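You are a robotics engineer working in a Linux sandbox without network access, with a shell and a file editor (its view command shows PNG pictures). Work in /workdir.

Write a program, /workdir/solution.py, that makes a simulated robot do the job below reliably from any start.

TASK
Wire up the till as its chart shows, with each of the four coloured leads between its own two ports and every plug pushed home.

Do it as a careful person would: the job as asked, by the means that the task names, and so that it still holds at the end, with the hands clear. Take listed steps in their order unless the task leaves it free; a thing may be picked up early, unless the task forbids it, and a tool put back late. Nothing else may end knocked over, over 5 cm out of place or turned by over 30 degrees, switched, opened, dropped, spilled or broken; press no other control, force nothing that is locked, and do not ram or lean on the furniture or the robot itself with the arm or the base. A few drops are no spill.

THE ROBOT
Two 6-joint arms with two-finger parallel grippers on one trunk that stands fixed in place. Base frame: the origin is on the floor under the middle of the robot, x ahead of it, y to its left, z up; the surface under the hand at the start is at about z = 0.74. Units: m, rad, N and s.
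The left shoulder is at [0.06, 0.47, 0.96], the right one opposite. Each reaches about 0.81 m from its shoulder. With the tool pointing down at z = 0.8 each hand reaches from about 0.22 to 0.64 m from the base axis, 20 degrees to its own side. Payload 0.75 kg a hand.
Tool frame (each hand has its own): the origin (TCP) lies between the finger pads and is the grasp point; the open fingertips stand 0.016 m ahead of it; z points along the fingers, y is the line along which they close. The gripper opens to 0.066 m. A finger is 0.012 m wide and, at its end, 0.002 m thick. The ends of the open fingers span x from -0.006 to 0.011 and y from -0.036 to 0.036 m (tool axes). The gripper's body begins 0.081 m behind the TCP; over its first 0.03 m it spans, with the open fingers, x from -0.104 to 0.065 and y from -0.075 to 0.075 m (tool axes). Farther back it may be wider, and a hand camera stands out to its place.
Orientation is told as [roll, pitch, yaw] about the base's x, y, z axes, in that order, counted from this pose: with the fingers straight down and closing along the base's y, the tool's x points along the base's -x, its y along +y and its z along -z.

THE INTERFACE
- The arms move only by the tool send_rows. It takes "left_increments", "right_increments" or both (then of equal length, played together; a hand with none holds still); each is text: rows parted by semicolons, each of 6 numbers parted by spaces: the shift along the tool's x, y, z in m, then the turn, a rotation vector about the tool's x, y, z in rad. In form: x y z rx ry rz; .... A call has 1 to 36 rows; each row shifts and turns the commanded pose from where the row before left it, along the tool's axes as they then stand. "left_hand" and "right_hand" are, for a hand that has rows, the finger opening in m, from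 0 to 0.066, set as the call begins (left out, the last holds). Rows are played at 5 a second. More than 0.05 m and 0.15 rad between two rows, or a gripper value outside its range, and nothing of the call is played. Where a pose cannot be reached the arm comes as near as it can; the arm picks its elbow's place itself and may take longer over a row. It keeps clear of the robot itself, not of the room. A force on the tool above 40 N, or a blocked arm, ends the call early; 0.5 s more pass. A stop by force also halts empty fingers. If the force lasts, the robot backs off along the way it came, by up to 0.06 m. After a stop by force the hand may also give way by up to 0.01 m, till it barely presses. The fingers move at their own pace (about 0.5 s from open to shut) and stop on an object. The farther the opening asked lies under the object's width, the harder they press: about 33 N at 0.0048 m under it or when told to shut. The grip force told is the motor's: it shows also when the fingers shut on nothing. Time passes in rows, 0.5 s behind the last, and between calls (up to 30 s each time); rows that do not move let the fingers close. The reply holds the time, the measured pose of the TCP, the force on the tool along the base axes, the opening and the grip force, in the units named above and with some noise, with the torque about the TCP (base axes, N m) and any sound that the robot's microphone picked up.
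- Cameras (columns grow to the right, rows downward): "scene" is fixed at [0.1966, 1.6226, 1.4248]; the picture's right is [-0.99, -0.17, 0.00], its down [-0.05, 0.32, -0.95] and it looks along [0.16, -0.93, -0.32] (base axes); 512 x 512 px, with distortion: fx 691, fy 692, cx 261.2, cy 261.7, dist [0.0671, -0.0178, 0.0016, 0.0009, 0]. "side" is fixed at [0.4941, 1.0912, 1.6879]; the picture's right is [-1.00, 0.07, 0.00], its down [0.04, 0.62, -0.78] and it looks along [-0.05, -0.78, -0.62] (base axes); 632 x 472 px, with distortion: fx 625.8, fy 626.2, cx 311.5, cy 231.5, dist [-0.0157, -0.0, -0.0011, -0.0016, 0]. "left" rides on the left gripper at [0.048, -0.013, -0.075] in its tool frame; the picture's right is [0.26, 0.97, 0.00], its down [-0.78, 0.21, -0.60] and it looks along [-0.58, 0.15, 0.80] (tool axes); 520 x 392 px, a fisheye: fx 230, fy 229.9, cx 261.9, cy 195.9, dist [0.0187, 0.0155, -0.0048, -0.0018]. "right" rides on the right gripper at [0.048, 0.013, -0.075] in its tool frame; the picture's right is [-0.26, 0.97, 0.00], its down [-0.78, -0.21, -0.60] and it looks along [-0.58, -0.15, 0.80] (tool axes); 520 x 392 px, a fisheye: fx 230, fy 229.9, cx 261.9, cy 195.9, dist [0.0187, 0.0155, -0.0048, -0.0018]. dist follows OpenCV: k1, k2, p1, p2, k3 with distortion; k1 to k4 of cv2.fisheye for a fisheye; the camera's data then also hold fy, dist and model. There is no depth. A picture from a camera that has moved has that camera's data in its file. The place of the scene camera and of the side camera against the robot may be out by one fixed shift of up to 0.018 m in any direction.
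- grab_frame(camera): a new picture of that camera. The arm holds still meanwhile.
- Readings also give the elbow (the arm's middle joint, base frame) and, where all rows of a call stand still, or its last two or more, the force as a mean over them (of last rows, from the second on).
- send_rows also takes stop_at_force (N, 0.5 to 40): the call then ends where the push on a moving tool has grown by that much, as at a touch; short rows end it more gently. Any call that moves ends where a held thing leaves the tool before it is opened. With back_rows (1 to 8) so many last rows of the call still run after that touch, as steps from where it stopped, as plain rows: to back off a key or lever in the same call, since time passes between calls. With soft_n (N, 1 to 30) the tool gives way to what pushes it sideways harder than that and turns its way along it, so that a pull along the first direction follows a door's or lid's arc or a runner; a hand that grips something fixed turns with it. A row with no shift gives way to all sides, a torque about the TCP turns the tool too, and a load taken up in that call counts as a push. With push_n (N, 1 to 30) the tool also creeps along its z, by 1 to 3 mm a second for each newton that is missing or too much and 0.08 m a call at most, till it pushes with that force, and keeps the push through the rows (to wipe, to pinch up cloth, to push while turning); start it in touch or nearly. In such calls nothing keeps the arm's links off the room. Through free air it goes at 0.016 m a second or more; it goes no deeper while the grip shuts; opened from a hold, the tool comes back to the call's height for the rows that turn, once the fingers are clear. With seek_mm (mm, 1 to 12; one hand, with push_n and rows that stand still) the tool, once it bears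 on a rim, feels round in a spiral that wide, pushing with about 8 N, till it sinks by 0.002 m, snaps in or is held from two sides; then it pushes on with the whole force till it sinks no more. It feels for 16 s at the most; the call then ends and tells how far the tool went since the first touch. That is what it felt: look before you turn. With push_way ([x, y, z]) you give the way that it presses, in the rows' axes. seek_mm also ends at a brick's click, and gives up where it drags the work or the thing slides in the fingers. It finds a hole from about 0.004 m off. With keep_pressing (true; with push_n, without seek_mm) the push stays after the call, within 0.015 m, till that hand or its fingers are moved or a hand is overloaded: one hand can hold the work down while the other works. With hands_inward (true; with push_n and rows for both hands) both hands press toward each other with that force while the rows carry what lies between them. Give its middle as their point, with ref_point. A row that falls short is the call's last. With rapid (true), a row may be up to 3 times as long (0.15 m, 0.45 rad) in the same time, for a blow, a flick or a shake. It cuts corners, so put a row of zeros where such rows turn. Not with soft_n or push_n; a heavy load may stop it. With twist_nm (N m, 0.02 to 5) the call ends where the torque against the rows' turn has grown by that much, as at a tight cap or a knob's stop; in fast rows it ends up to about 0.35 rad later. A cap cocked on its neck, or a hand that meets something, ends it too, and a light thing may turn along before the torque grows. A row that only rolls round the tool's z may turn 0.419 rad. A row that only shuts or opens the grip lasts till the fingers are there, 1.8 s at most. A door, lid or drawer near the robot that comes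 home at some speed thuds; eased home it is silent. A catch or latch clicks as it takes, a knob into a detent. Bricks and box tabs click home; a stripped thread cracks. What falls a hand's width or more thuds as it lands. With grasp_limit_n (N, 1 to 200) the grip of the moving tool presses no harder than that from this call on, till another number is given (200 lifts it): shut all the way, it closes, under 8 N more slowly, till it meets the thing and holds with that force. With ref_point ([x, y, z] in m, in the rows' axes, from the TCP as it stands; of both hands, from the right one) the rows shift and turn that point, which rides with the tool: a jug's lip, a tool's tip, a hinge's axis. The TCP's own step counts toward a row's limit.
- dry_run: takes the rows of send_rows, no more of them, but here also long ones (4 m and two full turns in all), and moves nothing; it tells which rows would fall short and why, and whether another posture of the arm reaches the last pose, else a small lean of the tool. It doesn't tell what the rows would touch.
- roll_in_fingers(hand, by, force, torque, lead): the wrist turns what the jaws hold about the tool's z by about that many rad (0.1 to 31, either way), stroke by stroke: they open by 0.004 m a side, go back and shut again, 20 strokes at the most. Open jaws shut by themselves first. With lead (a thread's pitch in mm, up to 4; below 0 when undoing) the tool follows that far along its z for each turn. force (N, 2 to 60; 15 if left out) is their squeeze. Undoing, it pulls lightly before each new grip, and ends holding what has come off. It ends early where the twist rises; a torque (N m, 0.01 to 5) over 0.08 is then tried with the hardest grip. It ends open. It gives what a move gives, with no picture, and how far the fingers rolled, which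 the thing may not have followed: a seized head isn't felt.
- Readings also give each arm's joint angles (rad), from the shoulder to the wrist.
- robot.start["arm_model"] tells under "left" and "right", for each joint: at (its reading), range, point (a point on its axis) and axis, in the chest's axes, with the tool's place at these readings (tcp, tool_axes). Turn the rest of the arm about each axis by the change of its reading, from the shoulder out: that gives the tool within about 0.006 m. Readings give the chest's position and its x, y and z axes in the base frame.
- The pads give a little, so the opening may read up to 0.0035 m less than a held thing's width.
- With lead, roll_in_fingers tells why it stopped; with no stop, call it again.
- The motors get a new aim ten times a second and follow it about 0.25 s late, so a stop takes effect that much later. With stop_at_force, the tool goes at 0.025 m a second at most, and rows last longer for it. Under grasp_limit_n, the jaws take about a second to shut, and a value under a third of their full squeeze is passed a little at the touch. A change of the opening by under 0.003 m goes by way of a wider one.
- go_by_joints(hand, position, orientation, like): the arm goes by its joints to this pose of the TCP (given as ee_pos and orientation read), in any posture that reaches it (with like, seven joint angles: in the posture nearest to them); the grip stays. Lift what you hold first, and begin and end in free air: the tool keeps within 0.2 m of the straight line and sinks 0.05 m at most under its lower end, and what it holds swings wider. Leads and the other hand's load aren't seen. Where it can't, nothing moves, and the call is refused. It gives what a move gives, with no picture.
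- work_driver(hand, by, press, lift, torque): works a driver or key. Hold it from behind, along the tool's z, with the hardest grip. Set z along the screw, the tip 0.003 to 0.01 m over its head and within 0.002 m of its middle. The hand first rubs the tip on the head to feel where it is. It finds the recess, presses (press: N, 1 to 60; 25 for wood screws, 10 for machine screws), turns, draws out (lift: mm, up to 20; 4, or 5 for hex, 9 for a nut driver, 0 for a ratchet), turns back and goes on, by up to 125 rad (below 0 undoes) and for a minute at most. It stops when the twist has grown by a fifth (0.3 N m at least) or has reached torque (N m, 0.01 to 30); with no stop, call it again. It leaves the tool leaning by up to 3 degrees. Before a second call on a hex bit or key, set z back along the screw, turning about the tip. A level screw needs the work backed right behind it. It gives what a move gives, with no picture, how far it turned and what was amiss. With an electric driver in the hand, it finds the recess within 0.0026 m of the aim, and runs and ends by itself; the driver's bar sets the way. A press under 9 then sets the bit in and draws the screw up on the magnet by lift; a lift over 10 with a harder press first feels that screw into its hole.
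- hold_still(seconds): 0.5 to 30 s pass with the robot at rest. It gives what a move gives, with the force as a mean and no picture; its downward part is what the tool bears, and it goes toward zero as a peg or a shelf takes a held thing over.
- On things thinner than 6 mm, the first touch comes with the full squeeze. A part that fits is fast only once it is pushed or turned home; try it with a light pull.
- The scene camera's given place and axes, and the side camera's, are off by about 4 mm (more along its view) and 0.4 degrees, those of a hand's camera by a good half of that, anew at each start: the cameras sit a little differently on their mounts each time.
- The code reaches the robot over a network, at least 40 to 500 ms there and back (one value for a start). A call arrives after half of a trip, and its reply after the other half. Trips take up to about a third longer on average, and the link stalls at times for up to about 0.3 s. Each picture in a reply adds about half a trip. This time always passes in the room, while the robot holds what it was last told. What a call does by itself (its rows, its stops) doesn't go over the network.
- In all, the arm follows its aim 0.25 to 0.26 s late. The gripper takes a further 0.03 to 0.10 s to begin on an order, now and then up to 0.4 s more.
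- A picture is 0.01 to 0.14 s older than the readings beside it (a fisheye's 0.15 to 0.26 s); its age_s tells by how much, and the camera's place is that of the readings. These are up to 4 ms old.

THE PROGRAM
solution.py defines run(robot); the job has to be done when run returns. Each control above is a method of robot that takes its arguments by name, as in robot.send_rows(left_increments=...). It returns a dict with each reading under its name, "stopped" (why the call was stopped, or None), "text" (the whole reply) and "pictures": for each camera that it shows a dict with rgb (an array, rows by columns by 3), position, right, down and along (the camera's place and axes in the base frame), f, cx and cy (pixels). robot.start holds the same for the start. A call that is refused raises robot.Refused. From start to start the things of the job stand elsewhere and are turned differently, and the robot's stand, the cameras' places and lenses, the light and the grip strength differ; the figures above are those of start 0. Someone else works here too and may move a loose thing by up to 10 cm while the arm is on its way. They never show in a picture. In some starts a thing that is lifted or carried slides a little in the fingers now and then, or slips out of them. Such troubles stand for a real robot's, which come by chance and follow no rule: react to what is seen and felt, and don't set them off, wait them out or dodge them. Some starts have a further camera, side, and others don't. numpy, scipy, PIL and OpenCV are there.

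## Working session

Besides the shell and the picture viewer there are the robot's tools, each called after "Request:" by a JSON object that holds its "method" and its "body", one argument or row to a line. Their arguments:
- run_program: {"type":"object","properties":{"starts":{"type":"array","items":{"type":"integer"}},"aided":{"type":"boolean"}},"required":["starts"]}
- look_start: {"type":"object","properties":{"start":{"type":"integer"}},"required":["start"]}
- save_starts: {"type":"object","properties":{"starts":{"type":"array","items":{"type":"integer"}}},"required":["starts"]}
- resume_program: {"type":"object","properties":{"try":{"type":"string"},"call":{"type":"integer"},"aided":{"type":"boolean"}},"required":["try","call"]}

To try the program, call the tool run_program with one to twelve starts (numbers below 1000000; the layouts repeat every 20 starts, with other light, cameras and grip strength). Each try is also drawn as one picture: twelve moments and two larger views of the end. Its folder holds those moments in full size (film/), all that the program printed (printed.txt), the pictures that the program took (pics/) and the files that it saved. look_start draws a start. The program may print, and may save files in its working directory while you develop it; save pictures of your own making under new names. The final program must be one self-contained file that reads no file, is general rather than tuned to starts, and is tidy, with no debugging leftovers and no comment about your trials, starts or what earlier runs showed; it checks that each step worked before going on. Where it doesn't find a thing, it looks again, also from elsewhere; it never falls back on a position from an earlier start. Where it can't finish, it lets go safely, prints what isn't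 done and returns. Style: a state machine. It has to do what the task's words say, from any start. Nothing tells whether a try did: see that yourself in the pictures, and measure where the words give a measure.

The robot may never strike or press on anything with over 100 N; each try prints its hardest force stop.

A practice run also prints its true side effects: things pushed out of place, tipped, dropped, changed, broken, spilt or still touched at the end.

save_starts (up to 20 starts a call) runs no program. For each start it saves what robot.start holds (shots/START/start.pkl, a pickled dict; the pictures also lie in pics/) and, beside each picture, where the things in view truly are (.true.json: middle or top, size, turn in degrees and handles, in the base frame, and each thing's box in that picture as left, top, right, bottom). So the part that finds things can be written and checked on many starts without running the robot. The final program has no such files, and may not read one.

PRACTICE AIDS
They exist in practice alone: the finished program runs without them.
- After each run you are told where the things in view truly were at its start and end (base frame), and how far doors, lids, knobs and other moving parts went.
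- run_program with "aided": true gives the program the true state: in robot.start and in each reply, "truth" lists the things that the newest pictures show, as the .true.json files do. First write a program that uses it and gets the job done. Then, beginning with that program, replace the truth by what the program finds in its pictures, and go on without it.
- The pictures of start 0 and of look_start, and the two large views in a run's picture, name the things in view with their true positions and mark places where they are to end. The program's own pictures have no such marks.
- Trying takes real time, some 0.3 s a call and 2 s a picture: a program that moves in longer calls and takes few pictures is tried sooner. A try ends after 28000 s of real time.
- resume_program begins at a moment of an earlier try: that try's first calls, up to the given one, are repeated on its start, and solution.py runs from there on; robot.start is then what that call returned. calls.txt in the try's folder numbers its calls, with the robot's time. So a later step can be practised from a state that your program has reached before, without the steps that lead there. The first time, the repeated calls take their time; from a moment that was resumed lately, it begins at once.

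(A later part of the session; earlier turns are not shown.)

```bash
cd /workdir && cat src/a_head.py src/e_job.py
```

```text
"""Wires up the till: each of the four leads goes between the two ports that the chart gives it.

The arms' readings are some millimetres and degrees out, and a port forgives about one
millimetre. So one Kalman filter holds the joints' offsets, the hand cameras' mounts, the place
of each device and the place of the plug in work, and each picture corrects it: the printed
letters tell where the devices are, the plug's outline tells where its tip is. A state machine
(Job) fetches one plug after the other, feels its tip into the port and pushes it home.

Units are m, rad and N. Poses are 4 x 4 matrices, with these axes:
  hand    at the TCP, the fingers along -z, closing along y (the base's axes with the tool down)
  device  at the foot of its front face, x into it, z up; a port has the same axes at its mouth
  plug    at the middle of its body's front, x along the metal tip, z up
"""
from collections import namedtuple
from copy import copy
from functools import lru_cache, partial

import cv2
import numpy as np
from numpy.linalg import inv, norm
from scipy.spatial.transform import Rotation

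# ------------------------------------------------------------------------------------ the kit

Device = namedtuple('Device', 'y ink name_height')  # ink: 1 for light letters, -1 for dark ones
Port = namedtuple('Port', 'colour device label y label_height')
Plug = namedtuple('Plug', 'width tip')

TILL = 'TILL COMPUTER'
DEVICES = {  # y: about where it stands in the row, counted from the till
    'BACKUP BATTERY': Device(0.39, 1, 0.00566),
    'RECEIPT PRINTER': Device(0.24, -1, 0.00570),
    TILL: Device(0.0, 1, 0.00635),
    'CUSTOMER DISPLAY': Device(-0.22, 1, 0.00501),
    'BARCODE SCANNER': Device(-0.355, -1, 0.00498),
}
CHART = [  # in the order of work: a lead's shorter way first, so that its other plug turns least
    Port('yellow', 'BARCODE SCANNER', 'DATA', 0.0, 0.01166),
    Port('yellow', TILL, 'SCANNER', -0.085, 0.00757),
    Port('blue', TILL, 'DISPLAY', 0.0, 0.00884),
    Port('blue', 'CUSTOMER DISPLAY', 'VIDEO', 0.0, 0.01129),
    Port('grey', 'RECEIPT PRINTER', 'DATA', -0.036, 0.01166),
    Port('grey', TILL, 'PRINTER', 0.085, 0.00855),
    Port('red', 'BACKUP BATTERY', '24 V OUT', 0.0, 0.00842),
    Port('red', 'RECEIPT PRINTER', '24 V IN', 0.036, 0.01130),
]
PLUGS = {'red': Plug(0.014, 0.010), 'grey': Plug(0.018, 0.009),
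         'blue': Plug(0.021, 0.009), 'yellow': Plug(0.016, 0.013)}
PLUG_LENGTH, PLUG_HEIGHT, PLUG_ROUNDING = 0.030, 0.014, 0.0021
BOARD_LEVEL = 0.749                                     # the table's height and the board on it
PORT_Z, LABEL_Z, NAME_Z = 0.042, 0.0642, 0.0132         # over the board
KEYS = ['blue'] * 4 + ['grey'] * 4 + ['yellow'] * 3 + ['red', 'green']  # the till's key columns
KEY_PITCH, KEYS_DEPTH, KEYS_MIDDLE = 0.0192, 0.085, (0.055, 0.0, 0.098)
CHROMA = {'blue': (-0.33, -0.1), 'grey': (0.0, 0.0), 'yellow': (0.4, 0.17),
          'red': (0.38, -0.35), 'green': (-0.08, 0.45)}

# ----------------------------------------------------------------------------------- geometry


def turn(vector):
    return cv2.Rodrigues(np.asarray(vector, float))[0]


def turn_vector(matrix):
    return Rotation.from_matrix(matrix).as_rotvec()


def frame(position, axes):
    result = np.eye(4)
    result[:3, :3], result[:3, 3] = axes, position
    return result


def pose(x=0.0, y=0.0, z=0.0, roll=0.0, pitch=0.0, yaw=0.0):
    return frame((x, y, z), turn((0, 0, yaw)) @ turn((0, pitch, 0)) @ turn((roll, 0, 0)))


def numbers(where):
    """The inverse of pose()."""
    return np.r_[where[:3, 3], Rotation.from_matrix(where[:3, :3]).as_euler('xyz')]


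def place(where, points):
    return np.asarray(points, float) @ where[:3, :3].T + where[:3, 3]


def raised(where, height):
    return pose(z=height) @ where


def difference(start, end):
    """Shift and turn from one pose to another, along the base's axes."""
    return np.r_[end[:3, 3] - start[:3, 3], turn_vector(end[:3, :3] @ start[:3, :3].T)]


def line(start, end, step):
    """Poses on the straight way to end, at most step (and 3 steps in rad) apart."""
    way = difference(start, end)
    count = max(1, int(np.ceil(max(norm(way[:3]), norm(way[3:]) / 3) / step)))
    return [frame(start[:3, 3] + part * way[:3], turn(part * way[3:]) @ start[:3, :3])
            for part in np.arange(1, count + 1) / count]


def square_axes(columns):
    u, _, v = np.linalg.svd(np.transpose(columns))
    return u @ v


TOOL_AXES = np.diag([-1.0, 1.0, -1.0])  # the interface's tool axes in the hand's axes
REAL_JOINTS = [0, 1, 3, 4, 5, 6]        # the third of the seven readings is always zero


class Linkage:
    """Kinematics of one arm."""

    def __init__(self, start, side):
        model = start['arm_model'][side]
        chest = frame(start['chest position'], square_axes(start['chest axes']))
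        self.zero = np.array(model['at'])[REAL_JOINTS]
        self.limits = np.array(model['range'])[REAL_JOINTS]
        self.points = place(chest, np.array(model['point'])[REAL_JOINTS])
        axes = np.array(model['axis'])[REAL_JOINTS] @ chest[:3, :3].T
        self.axes = axes / norm(axes, axis=1, keepdims=True)
        self.end = chest @ frame(model['tcp'], square_axes(model['tool_axes']) @ TOOL_AXES)

    def links(self, joints):
        link = np.eye(4)
        for angle, point, axis in zip(joints - self.zero, self.points, self.axes):
            axes = turn(angle * axis)
            link = link @ frame(point - axes @ point, axes)
            yield link

    def hand(self, joints):
        return list(self.links(joints))[-1] @ self.end

    def jacobian(self, joints, at):
        links = np.array(list(self.links(joints)))
        axes = np.einsum('nij,nj->ni', links[:, :3, :3], self.axes)
        points = np.einsum('nij,nj->ni', links[:, :3, :3], self.points) + links[:, :3, 3]
        return np.vstack([np.cross(axes, at - points).T, axes.T])

    def solve(self, goal, near):
        """Joint angles for a pose of the hand, in the posture of near."""
        joints = np.array(near, float)
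        for _ in range(50):
            hand = self.hand(joints)
            error = difference(hand, goal)
            if np.abs(error).max() < 1e-6:
                break
            slope = self.jacobian(joints, hand[:3, 3])
            step = np.linalg.solve(slope.T @ slope + 1e-6 * np.eye(6), slope.T @ error)
            joints += step * min(1.0, 0.3 / np.abs(step).max())
        return joints

# ------------------------------------------------------------------------------------ the job

WIDE, NARROW = 0.066, 0.04                      # finger openings
GRIP = pose(-0.021, 0, 0.0135, pitch=-0.733)    # the hand in the axes of the plug that it holds
OVERVIEW = pose(-0.12, 0, 0.05, pitch=-0.78)    # the hand in the axes of the port it looks at
NEAREST = 0.3                                   # x of a hand that looks; the arm folds no closer
FITS = 0.3                                      # the least score of a plug's outline
HOME = 0.0035                                   # the widest gap seen at a plug that has snapped in
FLUSH = 0.0012                                  # the same where no snap was heard
PLAY = 0.003                                    # how far aside a tip that is in its port may seem
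TRIES = 6                                       # for each port


class Job:
    """The state machine: each state is a method that returns the next one."""

    def __init__(self, robot):
        self.robot = robot
        self.arms = {side: Arm(robot, side) for side in SIDES}
        self.estimate = self.port = self.side = self.picture = None
        self.inserted = False   # whether the plug in work was found with its tip in the port
        self.picked_at = None   # the hand's pose as it took the plug from the board
        self.letters = 0        # how many letters of the port's device the last picture showed
        self.tries = dict.fromkeys(CHART, 0)
        self.done, self.checked, self.calibrated = set(), set(), set()

    def run(self):
        state = self.find_kit
        while state:
            try:
                state = state()
            except (Setback, self.robot.Refused, np.linalg.LinAlgError) as trouble:
                print(f'{state.__name__}: {trouble}')
                state = self.report if state in (self.recover, self.park) else self.recover

    # -- helpers

    @property
    def arm(self):
        return self.arms[self.side]

    def move(self, *goals, opening=None):
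        self.arm.move(goals, self.estimate.offsets(self.side), self.point(), opening)

    def point(self):
        """The point of the hand that has to be exact: the held plug's tip, else the TCP."""
        if not self.estimate.holder:
            return np.zeros(3)
        return place(pose(*self.estimate.state[PLUG]), (PLUGS[self.port.colour].tip, 0, 0))

    def hand(self):
        return self.estimate.hand(self.side)

    def tip(self):
        """Where the plug's tip is, in the port's axes."""
        return place(inv(self.estimate.port(self.port)) @ self.estimate.plug(),
                     (PLUGS[self.port.colour].tip, 0, 0))

    def sunk(self):
        """How deep the tip is in the port, less how far it is off the port's middle."""
        depth, aside = self.tip()[0], norm(self.tip()[1:])
        return depth - aside if aside < PLAY else 0.0

    def in_port(self):
        """Whether the port holds the plug, so that a pull on it would drag the device."""
        return self.inserted or self.arm.snapped or self.sunk() > 0.005

    def hand_for(self, x, y=0.0, z=0.0):
        """The hand's pose that puts the held plug's tip there, square to the port."""
        plug = self.estimate.port(self.port) @ pose(x - PLUGS[self.port.colour].tip, y, z)
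        return plug @ inv(pose(*self.estimate.state[PLUG]))

    def press(self, *steps):
        """Steps of (x, y, z of the tip, force into the port)."""
        inward = self.estimate.port(self.port)[:3, 0]
        self.arm.press([(self.hand_for(*step[:3]), step[3] * inward) for step in steps],
                       self.estimate.offsets(self.side), self.point())

    def take_picture(self):
        picture = Picture(self.robot.grab_frame(camera=self.side)['pictures'][self.side])
        self.estimate.advance(self.side, picture)
        return picture

    def look(self):
        picture = self.take_picture()
        self.letters = self.estimate.see_devices(self.side, picture, self.port.device)
        return picture

    def look_at_free(self):
        """Corrects where the plug to be gripped is; returns the way from the hand to the grip."""
        picture = self.look()
        if self.inserted:
            score, _ = self.estimate.see_in_port(self.side, picture, self.port)
        else:
            score = self.estimate.follow_plug(self.side, picture, self.port.colour)
        if score < FITS:
            raise Setback('the plug is no longer where it was')
        return difference(self.hand(), self.estimate.plug() @ GRIP)

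    def look_at_held(self):
        """Checks that the plug is still well held, and corrects where it is."""
        self.check_grip()
        if self.estimate.follow_plug(self.side, self.look(), self.port.colour) < FITS:
            raise Setback('the plug is not seen between the fingers')
        slid = numbers(GRIP @ pose(*self.estimate.state[PLUG]))
        if abs(slid[0]) > 0.007 or abs(slid[2]) > 0.008 or abs(slid[4]) > 0.2:
            raise Setback('the plug has slid too far in the fingers')

    def check_grip(self):
        if abs(self.arm.opening - PLUGS[self.port.colour].width + 0.001) > 0.0022:
            raise Setback(f'the fingers hold no plug (opening {self.arm.opening} m)')

    def withdraw(self):
        clear = pose(self.arm.park[0, 3], self.hand()[1, 3], 0.92, pitch=-1.1)
        self.move(clear, self.arm.park, opening=WIDE)

    def side_for(self, *plugs):
        """The hand that can hold a plug in all these poses (the nearer, if both can), or None."""
        habit = {'left': 0.02, 'right': -0.02, None: 0}[self.side]
        middle = np.mean([plug[1, 3] for plug in plugs]) + habit
        return next((side for side in (SIDES if middle > 0 else SIDES[::-1])
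                     if self.arms[side].reaches([plug @ GRIP for plug in plugs])), None)

    def survey(self, port, side=None):
        """Looks at a port from afar, from one place after the other until its label is found."""
        side = side or self.side_for(self.estimate.port(port))
        if side is None:
            raise Setback(f'no hand reaches the port {port.label}')
        if self.side not in (None, side):
            self.withdraw()
        self.side = side
        for back, aside in ((0, 0), (0.03, 0.03), (0.03, -0.03), (0.03, -0.09), (0.03, 0.09)):
            goal = self.estimate.port(port) @ pose(-back, aside) @ OVERVIEW
            goal[0, 3] = max(goal[0, 3], NEAREST)
            if not self.arm.reaches([goal]):
                continue
            self.move(goal, opening=WIDE)
            self.picture = self.take_picture()
            if side not in self.calibrated:
                first = Picture(self.robot.start['pictures'][side])
                self.estimate.see_fingers(side, self.picture, first)
                self.calibrated.add(side)
            if self.estimate.spot_label(side, self.picture, port):
                self.estimate.see_devices(side, self.picture, port.device)
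                return
        raise Setback(f'the port {port.label} was not found')

    def lying_plugs(self, port):
        """Plugs of the colour in work that the survey of a port shows on the board, best first."""
        board = self.estimate.device(port.device)
        found = find_lying(self.picture, inv(self.estimate.camera(self.side)) @ board,
                           self.port.colour, (-0.115, port.y), (0.22, 0.5))
        if DEBUG: print('   lying', [(round(float(s),2), numbers(w)[[0,1,5]].round(3).tolist()) for s,w in found])
        return [board @ where for score, where in sorted(found, key=lambda pair: -pair[0])
                if score > FITS + 0.05]

    # -- states

    def find_kit(self):
        pictures = list(self.robot.start['pictures'].values())
        for _ in range(3):
            found = [till[1:] for till in map(find_till, map(Picture, pictures)) if till[0] > 0.62]
            if found:
                self.estimate = Estimate(self.robot.start, self.arms, np.median(found, 0))
                return self.unfold_arms
            for side, arm in self.arms.items():
                arm.send([pose(0.03, 0.08 if side == 'left' else -0.08, 0.02) @ arm.command] * 2)
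            pictures = [self.robot.grab_frame(camera=name)['pictures'][name]
                        for name in self.robot.start['pictures']]
        print('The till was not found.')
        return self.report

    def unfold_arms(self):
        for arm in self.arms.values():
            arm.unfold()
        return self.next_port

    def next_port(self):
        """Takes the open ports in turn; at the end, all are looked at once more."""
        ports = [port for port in CHART if self.tries[port] < TRIES]
        waiting = [port for port in ports if port not in self.done]
        unchecked = [port for port in ports if port not in self.checked]
        if waiting:
            self.port = waiting[0]
        elif unchecked:
            self.port = max(unchecked, key=lambda port: self.estimate.port(port)[1, 3])
            self.checked.add(self.port)
            self.done.remove(self.port)
        else:
            return self.park
        self.tries[self.port] += 1
        return self.inspect_port

    def inspect_port(self):
        self.survey(self.port)
        score, gap = self.estimate.see_in_port(self.side, self.picture, self.port)
        self.inserted = score > FITS
        if self.inserted and gap < HOME and self.port in self.checked:
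            self.done.add(self.port)
            return self.next_port
        return self.reach_for_plug if self.inserted else self.find_plug

    def find_plug(self):
        """Looks along the row for the end of the lead that lies on this port's side."""
        mate = next(port for port in CHART if port.colour == self.port.colour and port != self.port)
        row = {port: self.estimate.port(port)[1, 3] for port in CHART}
        way, middle = np.sign(row[self.port] - row[mate]), (row[self.port] + row[mate]) / 2
        plugs, loose_ends = [], 1 if mate in self.done else 2
        for port in sorted(CHART, key=lambda port: abs(row[port] - row[self.port]))[:5]:
            if port != self.port:
                self.survey(port)
            for plug in self.lying_plugs(port):
                new = all(norm(difference(plug @ PADS, other @ PADS)[:3]) > 0.02 for other in plugs)
                if new and self.side_for(plug, self.estimate.port(self.port)):
                    plugs.append(plug)
            if len(plugs) >= loose_ends or any((plug[1, 3] - middle) * way > 0 for plug in plugs):
                break
        if not plugs:
            raise Setback(f'no {self.port.colour} plug was found within reach')
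        plug = max(plugs[:loose_ends], key=lambda plug: plug[1, 3] * way)
        side = self.side_for(plug, self.estimate.port(self.port))
        if side != self.side:
            self.survey(self.port, side)
        self.estimate.lay_plug(plug)
        return self.reach_for_plug

    def reach_for_plug(self):
        for _ in range(3):
            self.move(raised(self.estimate.plug() @ GRIP, 0.025), opening=NARROW)
            off = self.look_at_free()
            if norm(off[:2]) < 0.006 and abs(off[5]) < 0.15:
                return self.grip
        raise Setback('the hand does not get over the plug')

    def grip(self):
        self.move(raised(self.estimate.plug() @ GRIP, 0.004), self.estimate.plug() @ GRIP)
        for _ in range(3):
            off = self.look_at_free()
            if norm(off[:2]) < 0.003 and abs(off[2]) < 0.002:
                break
            self.move(self.estimate.plug() @ GRIP)
        self.picked_at = self.hand()
        self.arm.set_fingers(0.0)
        self.check_grip()
        self.estimate.take_plug(self.side)
        self.arm.snapped = False
        return self.push_home if self.inserted else self.carry

    def carry(self):
        x, y, _ = self.tip()
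        self.move(raised(self.hand(), 0.02), self.hand_for(min(x, -0.018), y, 0.005))
        self.look_at_held()
        self.move(self.hand_for(-0.022, 0, 0.005), self.hand_for(-0.012, 0, 0.001))
        self.look_at_held()
        return self.line_up

    def line_up(self):
        self.move(self.hand_for(-0.006))
        self.look_at_held()
        if not self.letters:
            raise Setback('the port is not seen ahead of the plug')
        for gap in (0.004, 0.003, 0.0025):
            self.move(self.hand_for(-gap))
            if norm(self.tip()[1:]) < 0.0007:
                break
        return self.enter

    def enter(self):
        """Presses the tip lightly on the port's mouth and steers it until it sinks in."""
        aim = np.zeros(2)
        self.press((-0.001, *aim, 0), (0, *aim, 3), (0.0015, *aim, 6), (0.003, *aim, 8),
                   (0.004, *aim, 8))
        for guess in ((0, 0), (0, 0), (0, 1), (0, -1), (1, 0), (-1, 0), (0, 2), (0, -2), (0, 0)):
            if self.sunk() > 0.0025 or self.arm.snapped:
                return self.push_home
            self.look_at_held()
            if self.sunk() > 0.0012:
                return self.push_home
            self.press((0, *aim, 3))
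            aim = np.clip(aim + np.array(guess) / 1000 - self.tip()[1:], -0.005, 0.005)
            self.press((0, *aim, 3), (0, *aim, 3), (0.002, *aim, 6), (0.004, *aim, 8))
        raise Setback('the tip does not go into the port')

    def push_home(self):
        """Pushes ever harder, aiming a little ahead of the plug, past the snap and to its stop."""
        self.arm.aim = self.arm.joints
        goal, felt = self.tip()[0], 0
        for force in range(8, 30, 2):
            goal = max(goal, self.tip()[0] + (0.003 if felt < 20 else 0.001))
            self.press((goal, *np.clip(self.tip()[1:], -PLAY, PLAY), force))
            felt = norm(self.arm.force)
            if felt > (26 if self.arm.snapped else 30):
                break
        if not self.in_port():
            raise Setback('the tip is not in the port')
        return self.let_go

    def let_go(self):
        self.arm.relax()
        self.arm.set_fingers(NARROW)
        self.estimate.holder = None
        self.estimate.doubt(STAND[self.port.device], (0.0007, 0.0005, 0.005))
        self.checked.clear()
        self.move(self.hand() @ pose(z=0.02), self.hand() @ pose(-0.01, 0, 0.05))
        score, gap = self.estimate.see_in_port(self.side, self.look(), self.port)
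        if DEBUG: print('   seat %.2f gap %.1f'%(score,gap*1000), self.arm.snapped)
        if score < FITS or gap > (HOME if self.arm.snapped else FLUSH):
            raise Setback('the plug is not home')
        self.done.add(self.port)
        return self.next_port

    def recover(self):
        """Puts down a plug that is not in its port, lets go, and gets the hand clear."""
        if self.side is None:
            return self.report
        try:
            if self.estimate.holder and 0.008 < self.arm.opening < 0.03 and not self.in_port():
                self.move(self.hand() @ inv(GRIP) @ pose(-0.02) @ GRIP,
                          raised(self.picked_at, 0.03), raised(self.picked_at, 0.004))
        except Setback as trouble:
            print(f'recover: {trouble}')
        self.estimate.holder = None
        try:
            self.arm.set_fingers(NARROW)
            self.move(raised(self.hand() @ pose(z=0.02), 0.03))
        except Setback as trouble:
            print(f'recover: {trouble}')
        if self.arm.adrift:
            self.arm.unfold()
        return self.next_port

    def park(self):
        self.withdraw()
        return self.report

    def report(self):
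        for port in CHART:
            if port not in self.done:
                print(f'Not done: the {port.colour} plug for {port.device}, port {port.label}.')
        print(f'{len(self.done)} of {len(CHART)} plugs are home.')


def run(robot):
    Job(robot).run()
```

```bash
cd /workdir && cat src/c_est.py src/d_arm.py
```

```text
# ---------------------------------------------------------------------------------- estimator

DEBUG = 0
SIDES = ('left', 'right')
OFFSETS = {'left': np.arange(0, 6), 'right': np.arange(6, 12)}
MOUNT = {'left': np.arange(12, 18), 'right': np.arange(18, 24)}
STAND = {name: np.arange(24, 27) + 3 * index for index, name in enumerate(DEVICES)}  # x, y, yaw
LEVEL = 39
PLUG = np.arange(40, 46)

# How a plug's pose may change between pictures: always a little, and now and then by a slide.
# A slide is believed if the outline then fits better by the margin.
Sliding = namedtuple('Sliding', 'creep spread margin changes')
PADS = pose(-0.012, 0, 0.003)  # where the fingers press on a plug
IN_FINGERS = Sliding(
    (0.0001, 0.0001, 0.0001, 0.002, 0.006, 0.002), (0.003, 0, 0.003, 0, 0.1, 0), 0.12,
    np.array([PADS @ pose(x, 0, z, pitch=pitch) @ inv(PADS) for x in centred(7) * 0.003
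              for z in centred(17) * 0.0008 for pitch in centred(19) * 0.05]))
ON_BOARD = Sliding(
    (0.001, 0.001, 0, 0, 0, 0.02), (0.003, 0.003, 0, 0, 0, 0.1), 0.03,
    np.array([PADS @ pose(x, y, yaw=yaw) @ inv(PADS) for x in centred(15) * 0.0015
              for y in centred(21) * 0.001 for yaw in centred(7) * 0.07]))


class Estimate:
    """Kalman filter over the joint offsets, the camera mounts, the devices and one plug."""

    def __init__(self, start, arms, till):
        self.arms, self.holder = arms, None
        self.state, self.covariance = np.zeros(46), np.zeros((46, 46))
        self.mounts = {side: inv(arms[side].read(start)) @ Picture(start['pictures'][side]).camera
                       for side in SIDES}
        self.seen_at = {side: arms[side].joints for side in SIDES}
        for side in SIDES:
            self.doubt(OFFSETS[side], 0.035)
            self.doubt(MOUNT[side], [0.0025] * 3 + [0.005] * 3)
        self.reset([LEVEL], BOARD_LEVEL, 0.004)
        self.reset(PLUG, 0.0, 1.0)
        together, row = np.zeros((46, 3)), pose(*till[:2], yaw=till[2])
        for name, device in DEVICES.items():
            x, y, _ = place(row, (0, device.y, 0))
            self.reset(STAND[name], (x, y, till[2]), (0.002, 0.002, 0.01))
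            together[STAND[name]] = [(1, 0, till[1] - y), (0, 1, x - till[0]), (0, 0, 1)]
        together *= (0.025, 0.025, 0.06)
        self.covariance += together @ together.T

    def doubt(self, part, spread):
        self.covariance[part, part] += np.square(spread)

    def reset(self, part, value, spread):
        self.state[part] = value
        self.covariance[part, :] = self.covariance[:, part] = 0
        self.doubt(part, spread)

    def save(self):
        return self.state.copy(), self.covariance.copy()

    def restore(self, saved):
        self.state, self.covariance = saved[0].copy(), saved[1].copy()

    def offsets(self, side):
        return self.state[OFFSETS[side]]

    def hand(self, side):
        arm = self.arms[side]
        return arm.linkage.hand(arm.joints + self.offsets(side))

    def camera(self, side):
        return self.hand(side) @ self.mounts[side] @ pose(*self.state[MOUNT[side]])

    def device(self, name):
        x, y, yaw = self.state[STAND[name]]
        return pose(x, y, self.state[LEVEL], yaw=yaw)

    def port(self, port):
        return self.device(port.device) @ pose(0, port.y, PORT_Z)

    def plug(self):
        """The plug's state counts from the hand that holds it, else from the base."""
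        own = pose(*self.state[PLUG])
        return self.hand(self.holder) @ own if self.holder else own

    def advance(self, side, picture):
        """Takes the arm to where a picture was taken; play and sag grow with the way it went."""
        arm = self.arms[side]
        arm.joints = arm.linkage.solve(picture.camera @ inv(self.mounts[side]), arm.joints)
        moved = np.abs(arm.joints - self.seen_at[side])
        self.seen_at[side] = arm.joints
        self.doubt(OFFSETS[side], 0.0003 + np.minimum(0.3 * moved, 0.0012)
                   + 0.006 * min(moved[:3].sum(), 1.0))

    def slope(self, function):
        """The derivative of a function of the state."""
        value, columns = function(), []
        for index in range(46):
            self.state[index] += 1e-6
            columns.append((function() - value) / 1e-6)
            self.state[index] -= 1e-6
        return np.transpose(columns)

    def fit(self, misfit, prior):
        """The likeliest state, given a saved prior and misfit(), errors in units of their spread.

        Outliers are weighted down. Returns how far the prior had to give way, in the same units.
        """
        mean, root = prior[0], np.linalg.cholesky(prior[1] + 1e-14 * np.eye(46))
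        for _ in range(6):
            errors, slope = misfit(), self.slope(misfit)
            design, target = slope @ root, slope @ (self.state - mean) - errors
            for bound in (60, 20, 8, 4, 2.5, 2.5):
                weighted = design.T / (1 + (errors / bound) ** 2)
                knowledge = np.eye(46) + weighted @ design
                strain = np.linalg.solve(knowledge, weighted @ target)
                errors = design @ strain - target
            before, self.state = self.state, mean + root @ strain
            if np.abs(self.state - before).max() < 0.004:
                break
        self.covariance = root @ inv(knowledge) @ root.T
        return norm(strain)

    def errors(self, side, picture, sightings):
        """Misfit of (body, Sighting) pairs, where body() gives the body's pose."""
        camera, parts = inv(self.camera(side)), [np.zeros(0)]
        for body, seen in sightings:
            if len(seen.points):
                off = picture.pixels(camera @ body(), seen.points) - seen.pixels
                parts.append((off * seen.directions).sum(1))
        return np.concatenate(parts)

    def spot_label(self, side, picture, port):
        """Finds a port's label even far from where it is expected; tells whether it did."""
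        body, label = partial(self.device, port.device), label_of(port)
        score, word = find_word(picture, inv(self.camera(side)) @ body(), label)
        before = self.save()
        for moved in (0, 1) if score > 0.6 else ():
            self.doubt(STAND[port.device], moved * np.array([0.05, 0.05, 0.1]))
            prior, seen = self.save(), word
            for reach in (0.003, 0.002, 0):
                misfit = partial(self.errors, side, picture, [(body, seen)])
                strain = self.fit(misfit, prior)
                if reach:
                    seen = find_letters(picture, inv(self.camera(side)) @ body(), [label], reach)
            letters = np.sum(np.abs(misfit()).reshape(-1, 2).max(1) < 3)
            if DEBUG: print('   spot',port.label,'%.2f strain %.1f letters %d'%(score,strain,letters), np.abs(misfit()).round(1))
            if strain < 4.5 and letters >= 0.7 * len(label.text.replace(' ', '')):
                return True
            self.restore(before)
        return False

    def see_devices(self, side, picture, focus):
        """Corrects by the letters in view; returns how many were found on the device in focus."""
        device = self.device(focus)
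        shift = find_shift(picture, inv(self.camera(side)) @ device, prints_on(focus))
        if norm(shift[:3, 3]) > 0.004:
            self.doubt(OFFSETS[side], 0.005)
            self.doubt(STAND[focus], (0.002, 0.002, 0.01))
        if DEBUG and norm(shift[:3, 3]) > 0.004: print('   shift', shift[1:3,3]*1000)
        prior, shift = self.save(), device @ shift @ inv(device)
        for reach in (0.0032, 0.002, 0.0012):
            camera, shift = inv(self.camera(side)) @ shift, pose()
            sightings = {}
            for name in DEVICES:
                seen = find_letters(picture, camera @ self.device(name), prints_on(name), reach)
                sightings[name] = partial(self.device, name), seen
            self.fit(partial(self.errors, side, picture, sightings.values()), prior)
        return np.sum(np.abs(self.errors(side, picture, [sightings[focus]])) < 4) // 2

    def see_plug(self, side, picture, colour):
        """Corrects by the outline of the plug in work; returns how well that then fits."""
        prior, like = self.save(), picture.likeness(colour)
        for reach in (4, 3, 2):
            view = inv(self.camera(side)) @ self.plug()
            outline = plug_outline(view, colour, self.holder)
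            seen = find_edges(picture, view, outline, reach, like, 0.3)
            self.fit(partial(self.errors, side, picture, [(self.plug, seen)]), prior)
        return rate_places(picture, like, [inv(self.camera(side)) @ self.plug()], colour)[0]

    def see_fingers(self, side, picture, other):
        """Finds how the camera sits on the hand, from two pictures of the open fingers."""
        picture, body = copy(picture), partial(self.hand, side)
        picture.rgb = np.maximum(picture.rgb, other.rgb)  # only the fingers are dark in both
        dark = ramp(cv2.GaussianBlur(picture.rgb.mean(-1), (0, 0), 0.8), 120, 60)
        prior = self.save()
        for reach in (12, 8, 4, 3):
            view = inv(self.camera(side)) @ body()
            seen = find_edges(picture, view, finger_outline(), reach, dark, 0.6)
            self.fit(partial(self.errors, side, picture, [(body, seen)]), prior)

    def recast_plug(self, new_state, holder):
        """Replaces the plug's state by a function of the state, keeping what they share."""
        change = np.eye(46)
        change[PLUG] = self.slope(new_state)
        self.state[PLUG], self.holder = new_state(), holder
        self.covariance = change @ self.covariance @ change.T

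    def lay_plug(self, where):
        """Takes a plug that lies on the board into work."""
        x, y, _, _, _, yaw = numbers(where)
        self.recast_plug(lambda: np.r_[x, y, self.state[LEVEL] + PLUG_HEIGHT / 2, 0, 0, yaw], None)
        self.doubt(PLUG, (0.003, 0.003, 0.0002, 0.01, 0.007, 0.1))

    def take_plug(self, side):
        """The fingers have shut: their pads centre the plug and square it."""
        def in_hand():
            own = inv(self.hand(side)) @ self.plug() @ pose(-PLUG_LENGTH / 2)
            x, _, z, _, pitch, _ = numbers(own)
            return numbers(pose(x, 0, z, pitch=pitch) @ pose(PLUG_LENGTH / 2))
        self.recast_plug(in_hand, side)
        self.doubt(PLUG, (0.0005, 0.0003, 0.0005, 0.01, 0.015, 0.008))

    def search_plug(self, side, picture, colour, changes, spread):
        """Goes on from the best of some changes to the plug's pose; returns how well that fits."""
        views = inv(self.camera(side)) @ self.plug() @ changes
        best = changes[rate_places(picture, picture.likeness(colour), views, colour).argmax()]
        self.state[PLUG] = numbers(pose(*self.state[PLUG]) @ best)
        self.doubt(PLUG, spread)
        return self.see_plug(side, picture, colour)

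    def follow_plug(self, side, picture, colour):
        """Corrects the held or lying plug, also if it has slid; returns how well it fits."""
        sliding = IN_FINGERS if self.holder else ON_BOARD
        self.doubt(PLUG, sliding.creep)
        before = self.save()
        steady = self.see_plug(side, picture, colour)
        after = self.save()
        self.restore(before)
        slid = self.search_plug(side, picture, colour, sliding.changes, sliding.spread)
        if DEBUG: print('   steady %.2f slid %.2f'%(steady,slid), (self.state[PLUG]-after[0][PLUG])*1000)
        tilted = abs(self.state[PLUG[4]] - after[0][PLUG[4]]) > 0.12
        if slid > steady + (0.03 if tilted else sliding.margin):
            return slid
        self.restore(after)
        return steady

    def see_in_port(self, side, picture, port):
        """Looks for a plug in a port: how well it fits, and by how much it stands out."""
        seats = np.array([pose(pitch=-droop) @ pose(-gap)  # a plug that is not home droops
                          for gap in np.arange(0, PLUGS[port.colour].tip, 0.001)
                          for droop in np.arange(0, min(30 * gap, 0.22) + 0.001, 0.07)])
        views = inv(self.camera(side)) @ self.port(port) @ seats
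        scores = rate_places(picture, picture.likeness(port.colour), views, port.colour)
        seat = seats[scores.argmax()]
        self.recast_plug(lambda: numbers(self.port(port) @ seat), None)
        play = max(1.0, -seat[0, 3] / 0.002)
        self.doubt(PLUG, (0.003, 0.0004, 0.0002 * play, 0.02, 0.015 * play, 0.02))
        score = self.see_plug(side, picture, port.colour)
        return score, -(inv(self.port(port)) @ self.plug())[0, 3]
# --------------------------------------------------------------------------------------- arms


class Setback(Exception):
    """A step did not work."""


class Arm:
    """Moves one arm, making up for the friction and the softness of its joints."""

    # By how much a joint's command leads it when it has come to rest, going up and going down.
    LEADS = np.array([[3, -3, 3, 2, 1, 2], [-3, -42, -14, -2, -4, -3]]) / 1000
    LEARNING = np.array([0.2, 0.6, 0.4, 0.15, 0.2, 0.15])
    NOT_WORTH_REVERSING = np.array([0.8, 6, 4, 3, 1.5, 5]) / 1000
    STIFFNESS = np.array([150, 300, 350, 90, 400, 20])  # N m / rad

    def __init__(self, robot, side):
        self.robot, self.side = robot, side
        self.linkage = Linkage(robot.start, side)
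        self.leads, self.ways = self.LEADS.copy(), np.ones(6)
        self.snapped = False  # a plug was heard to snap in, and not to pop out since
        self.note(robot.start)
        self.command, self.aim = self.read(robot.start), self.joints
        self.adrift = True  # the robot's commanded pose may differ from self.command
        self.park = pose(0.35, 0.4 if side == 'left' else -0.4, 1.02, pitch=-1.3)
        self.park_joints = self.linkage.solve(self.park, (0.5, -0.5, 2.5, 0, -0.5, 0))

    def read(self, reply):
        return pose(*reply[self.side + '_ee_pos'], *reply[self.side + '_orientation'])

    def note(self, reply):
        near = np.array(reply[self.side + '_joint angles'])[REAL_JOINTS]
        self.joints = self.linkage.solve(self.read(reply), near)
        self.opening = reply[self.side + '_opening']
        self.force = np.array(reply[self.side + '_wrist_force'])
        heard = ' '.join(row for row in reply['text'].splitlines() if row.startswith('heard'))
        if 'snap' in heard or 'pop' in heard:
            self.snapped = heard.rfind('snap') > heard.rfind('pop')

    def unfold(self):
        """Goes to the parking pose with the wrist bent upward, the posture for all the work."""
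        where = numbers(self.park).tolist()
        reply = self.robot.go_by_joints(hand=self.side, position=where[:3], orientation=where[3:],
                                        like=np.insert(self.park_joints, 2, 0).tolist())
        self.note(reply)
        self.adrift = bool(reply['stopped'])
        self.command = self.read(reply) if self.adrift else self.park

    def reaches(self, goals):
        """Whether the hand gets through these poses, with room in its joints."""
        joints, last = self.park_joints, self.park
        lowest, highest = self.linkage.limits.T
        for goal in goals:
            for last in line(last, goal, 0.08):
                joints = self.linkage.solve(last, joints)
            room = np.minimum(joints - lowest, highest - joints).min()
            if norm(difference(self.linkage.hand(joints), goal)) > 1e-4 or room < 0.1:
                return False
        return True

    def send(self, commands, opening=None):
        """Plays commanded poses, one a row, and sets the fingers."""
        rows = []
        for goal in commands:
            for command in line(self.command, goal, 0.045):
                step, self.command = inv(self.command) @ command, command
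                row = np.r_[TOOL_AXES @ step[:3, 3], TOOL_AXES @ turn_vector(step[:3, :3])]
                rows.append(' '.join(f'{value:.7f}' for value in row))
        fingers = {} if opening is None else {self.side + '_hand': opening}
        for first in range(0, len(rows), 36):
            reply = self.robot.send_rows(
                **{self.side + '_increments': '; '.join(rows[first:first + 36])}, **fingers)
            self.note(reply)
            if reply['stopped'] or 'out of reach' in reply['text']:
                self.command, self.adrift = self.read(reply), True
                raise Setback(reply['stopped'] or 'a pose is out of reach')

    def set_fingers(self, opening):
        self.send([self.command] * 4, opening)

    def command_for(self, goal, offsets, point, force):
        """The command that takes the hand to goal and presses with force at a point of it.

        A joint that would have to cross its friction's dead band for a tiny step stays, and the
        others put the point in its place.
        """
        target = self.linkage.solve(goal, self.aim + offsets)
        slope = self.linkage.jacobian(target, place(goal, point))
        step = target - offsets - self.aim
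        stays = (step * self.ways < 0) & (np.abs(step) < self.NOT_WORTH_REVERSING)
        if stays.any():
            weighted = slope / np.repeat([0.0003, 0.015], 3)[:, None]
            missing = weighted @ (step * stays)
            free = weighted * ~stays
            instead = np.linalg.solve(free.T @ free + 1e3 * np.eye(6), free.T @ missing)
            step = step * ~stays + instead
        self.ways = np.where(step * self.ways < -2e-4, -self.ways, self.ways)
        self.aim = self.aim + step
        lead = np.where(self.ways > 0, *self.leads)
        return self.linkage.hand(self.aim + lead + slope[:3].T @ force / self.STIFFNESS)

    def move(self, goals, offsets, point, opening=None):
        """Goes through free air by way of the goals, and learns the joints' leads."""
        self.aim = start = self.joints
        last, commands = self.linkage.hand(self.joints + offsets), []
        for goal in goals:
            path = line(last, goal, 0.03)
            if goal is goals[-1] and norm(difference(last, goal)[:3]) > 0.008:
                path[-1:] = line(([last] + path)[-2], goal, 0.012)
            commands += [self.command_for(step, offsets, point, np.zeros(3)) for step in path]
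            last = goal
        self.send(commands + commands[-1:], opening)
        learning = self.LEARNING * (np.abs(self.aim - start) > 0.001) * (self.aim - self.joints)
        self.leads += learning * [self.ways > 0, self.ways < 0]
        self.leads = np.clip(self.leads, self.LEADS - 0.012, self.LEADS + 0.012)

    def press(self, steps, offsets, point):
        """Goes on from the last aim through (goal, force) steps, in touch with something."""
        commands = [self.command_for(goal, offsets, point, force) for goal, force in steps]
        self.send(commands + commands[-1:])

    def relax(self):
        """Stays where it is without pressing."""
        self.send([self.linkage.hand(self.joints + self.leads.mean(0))] * 2)
```

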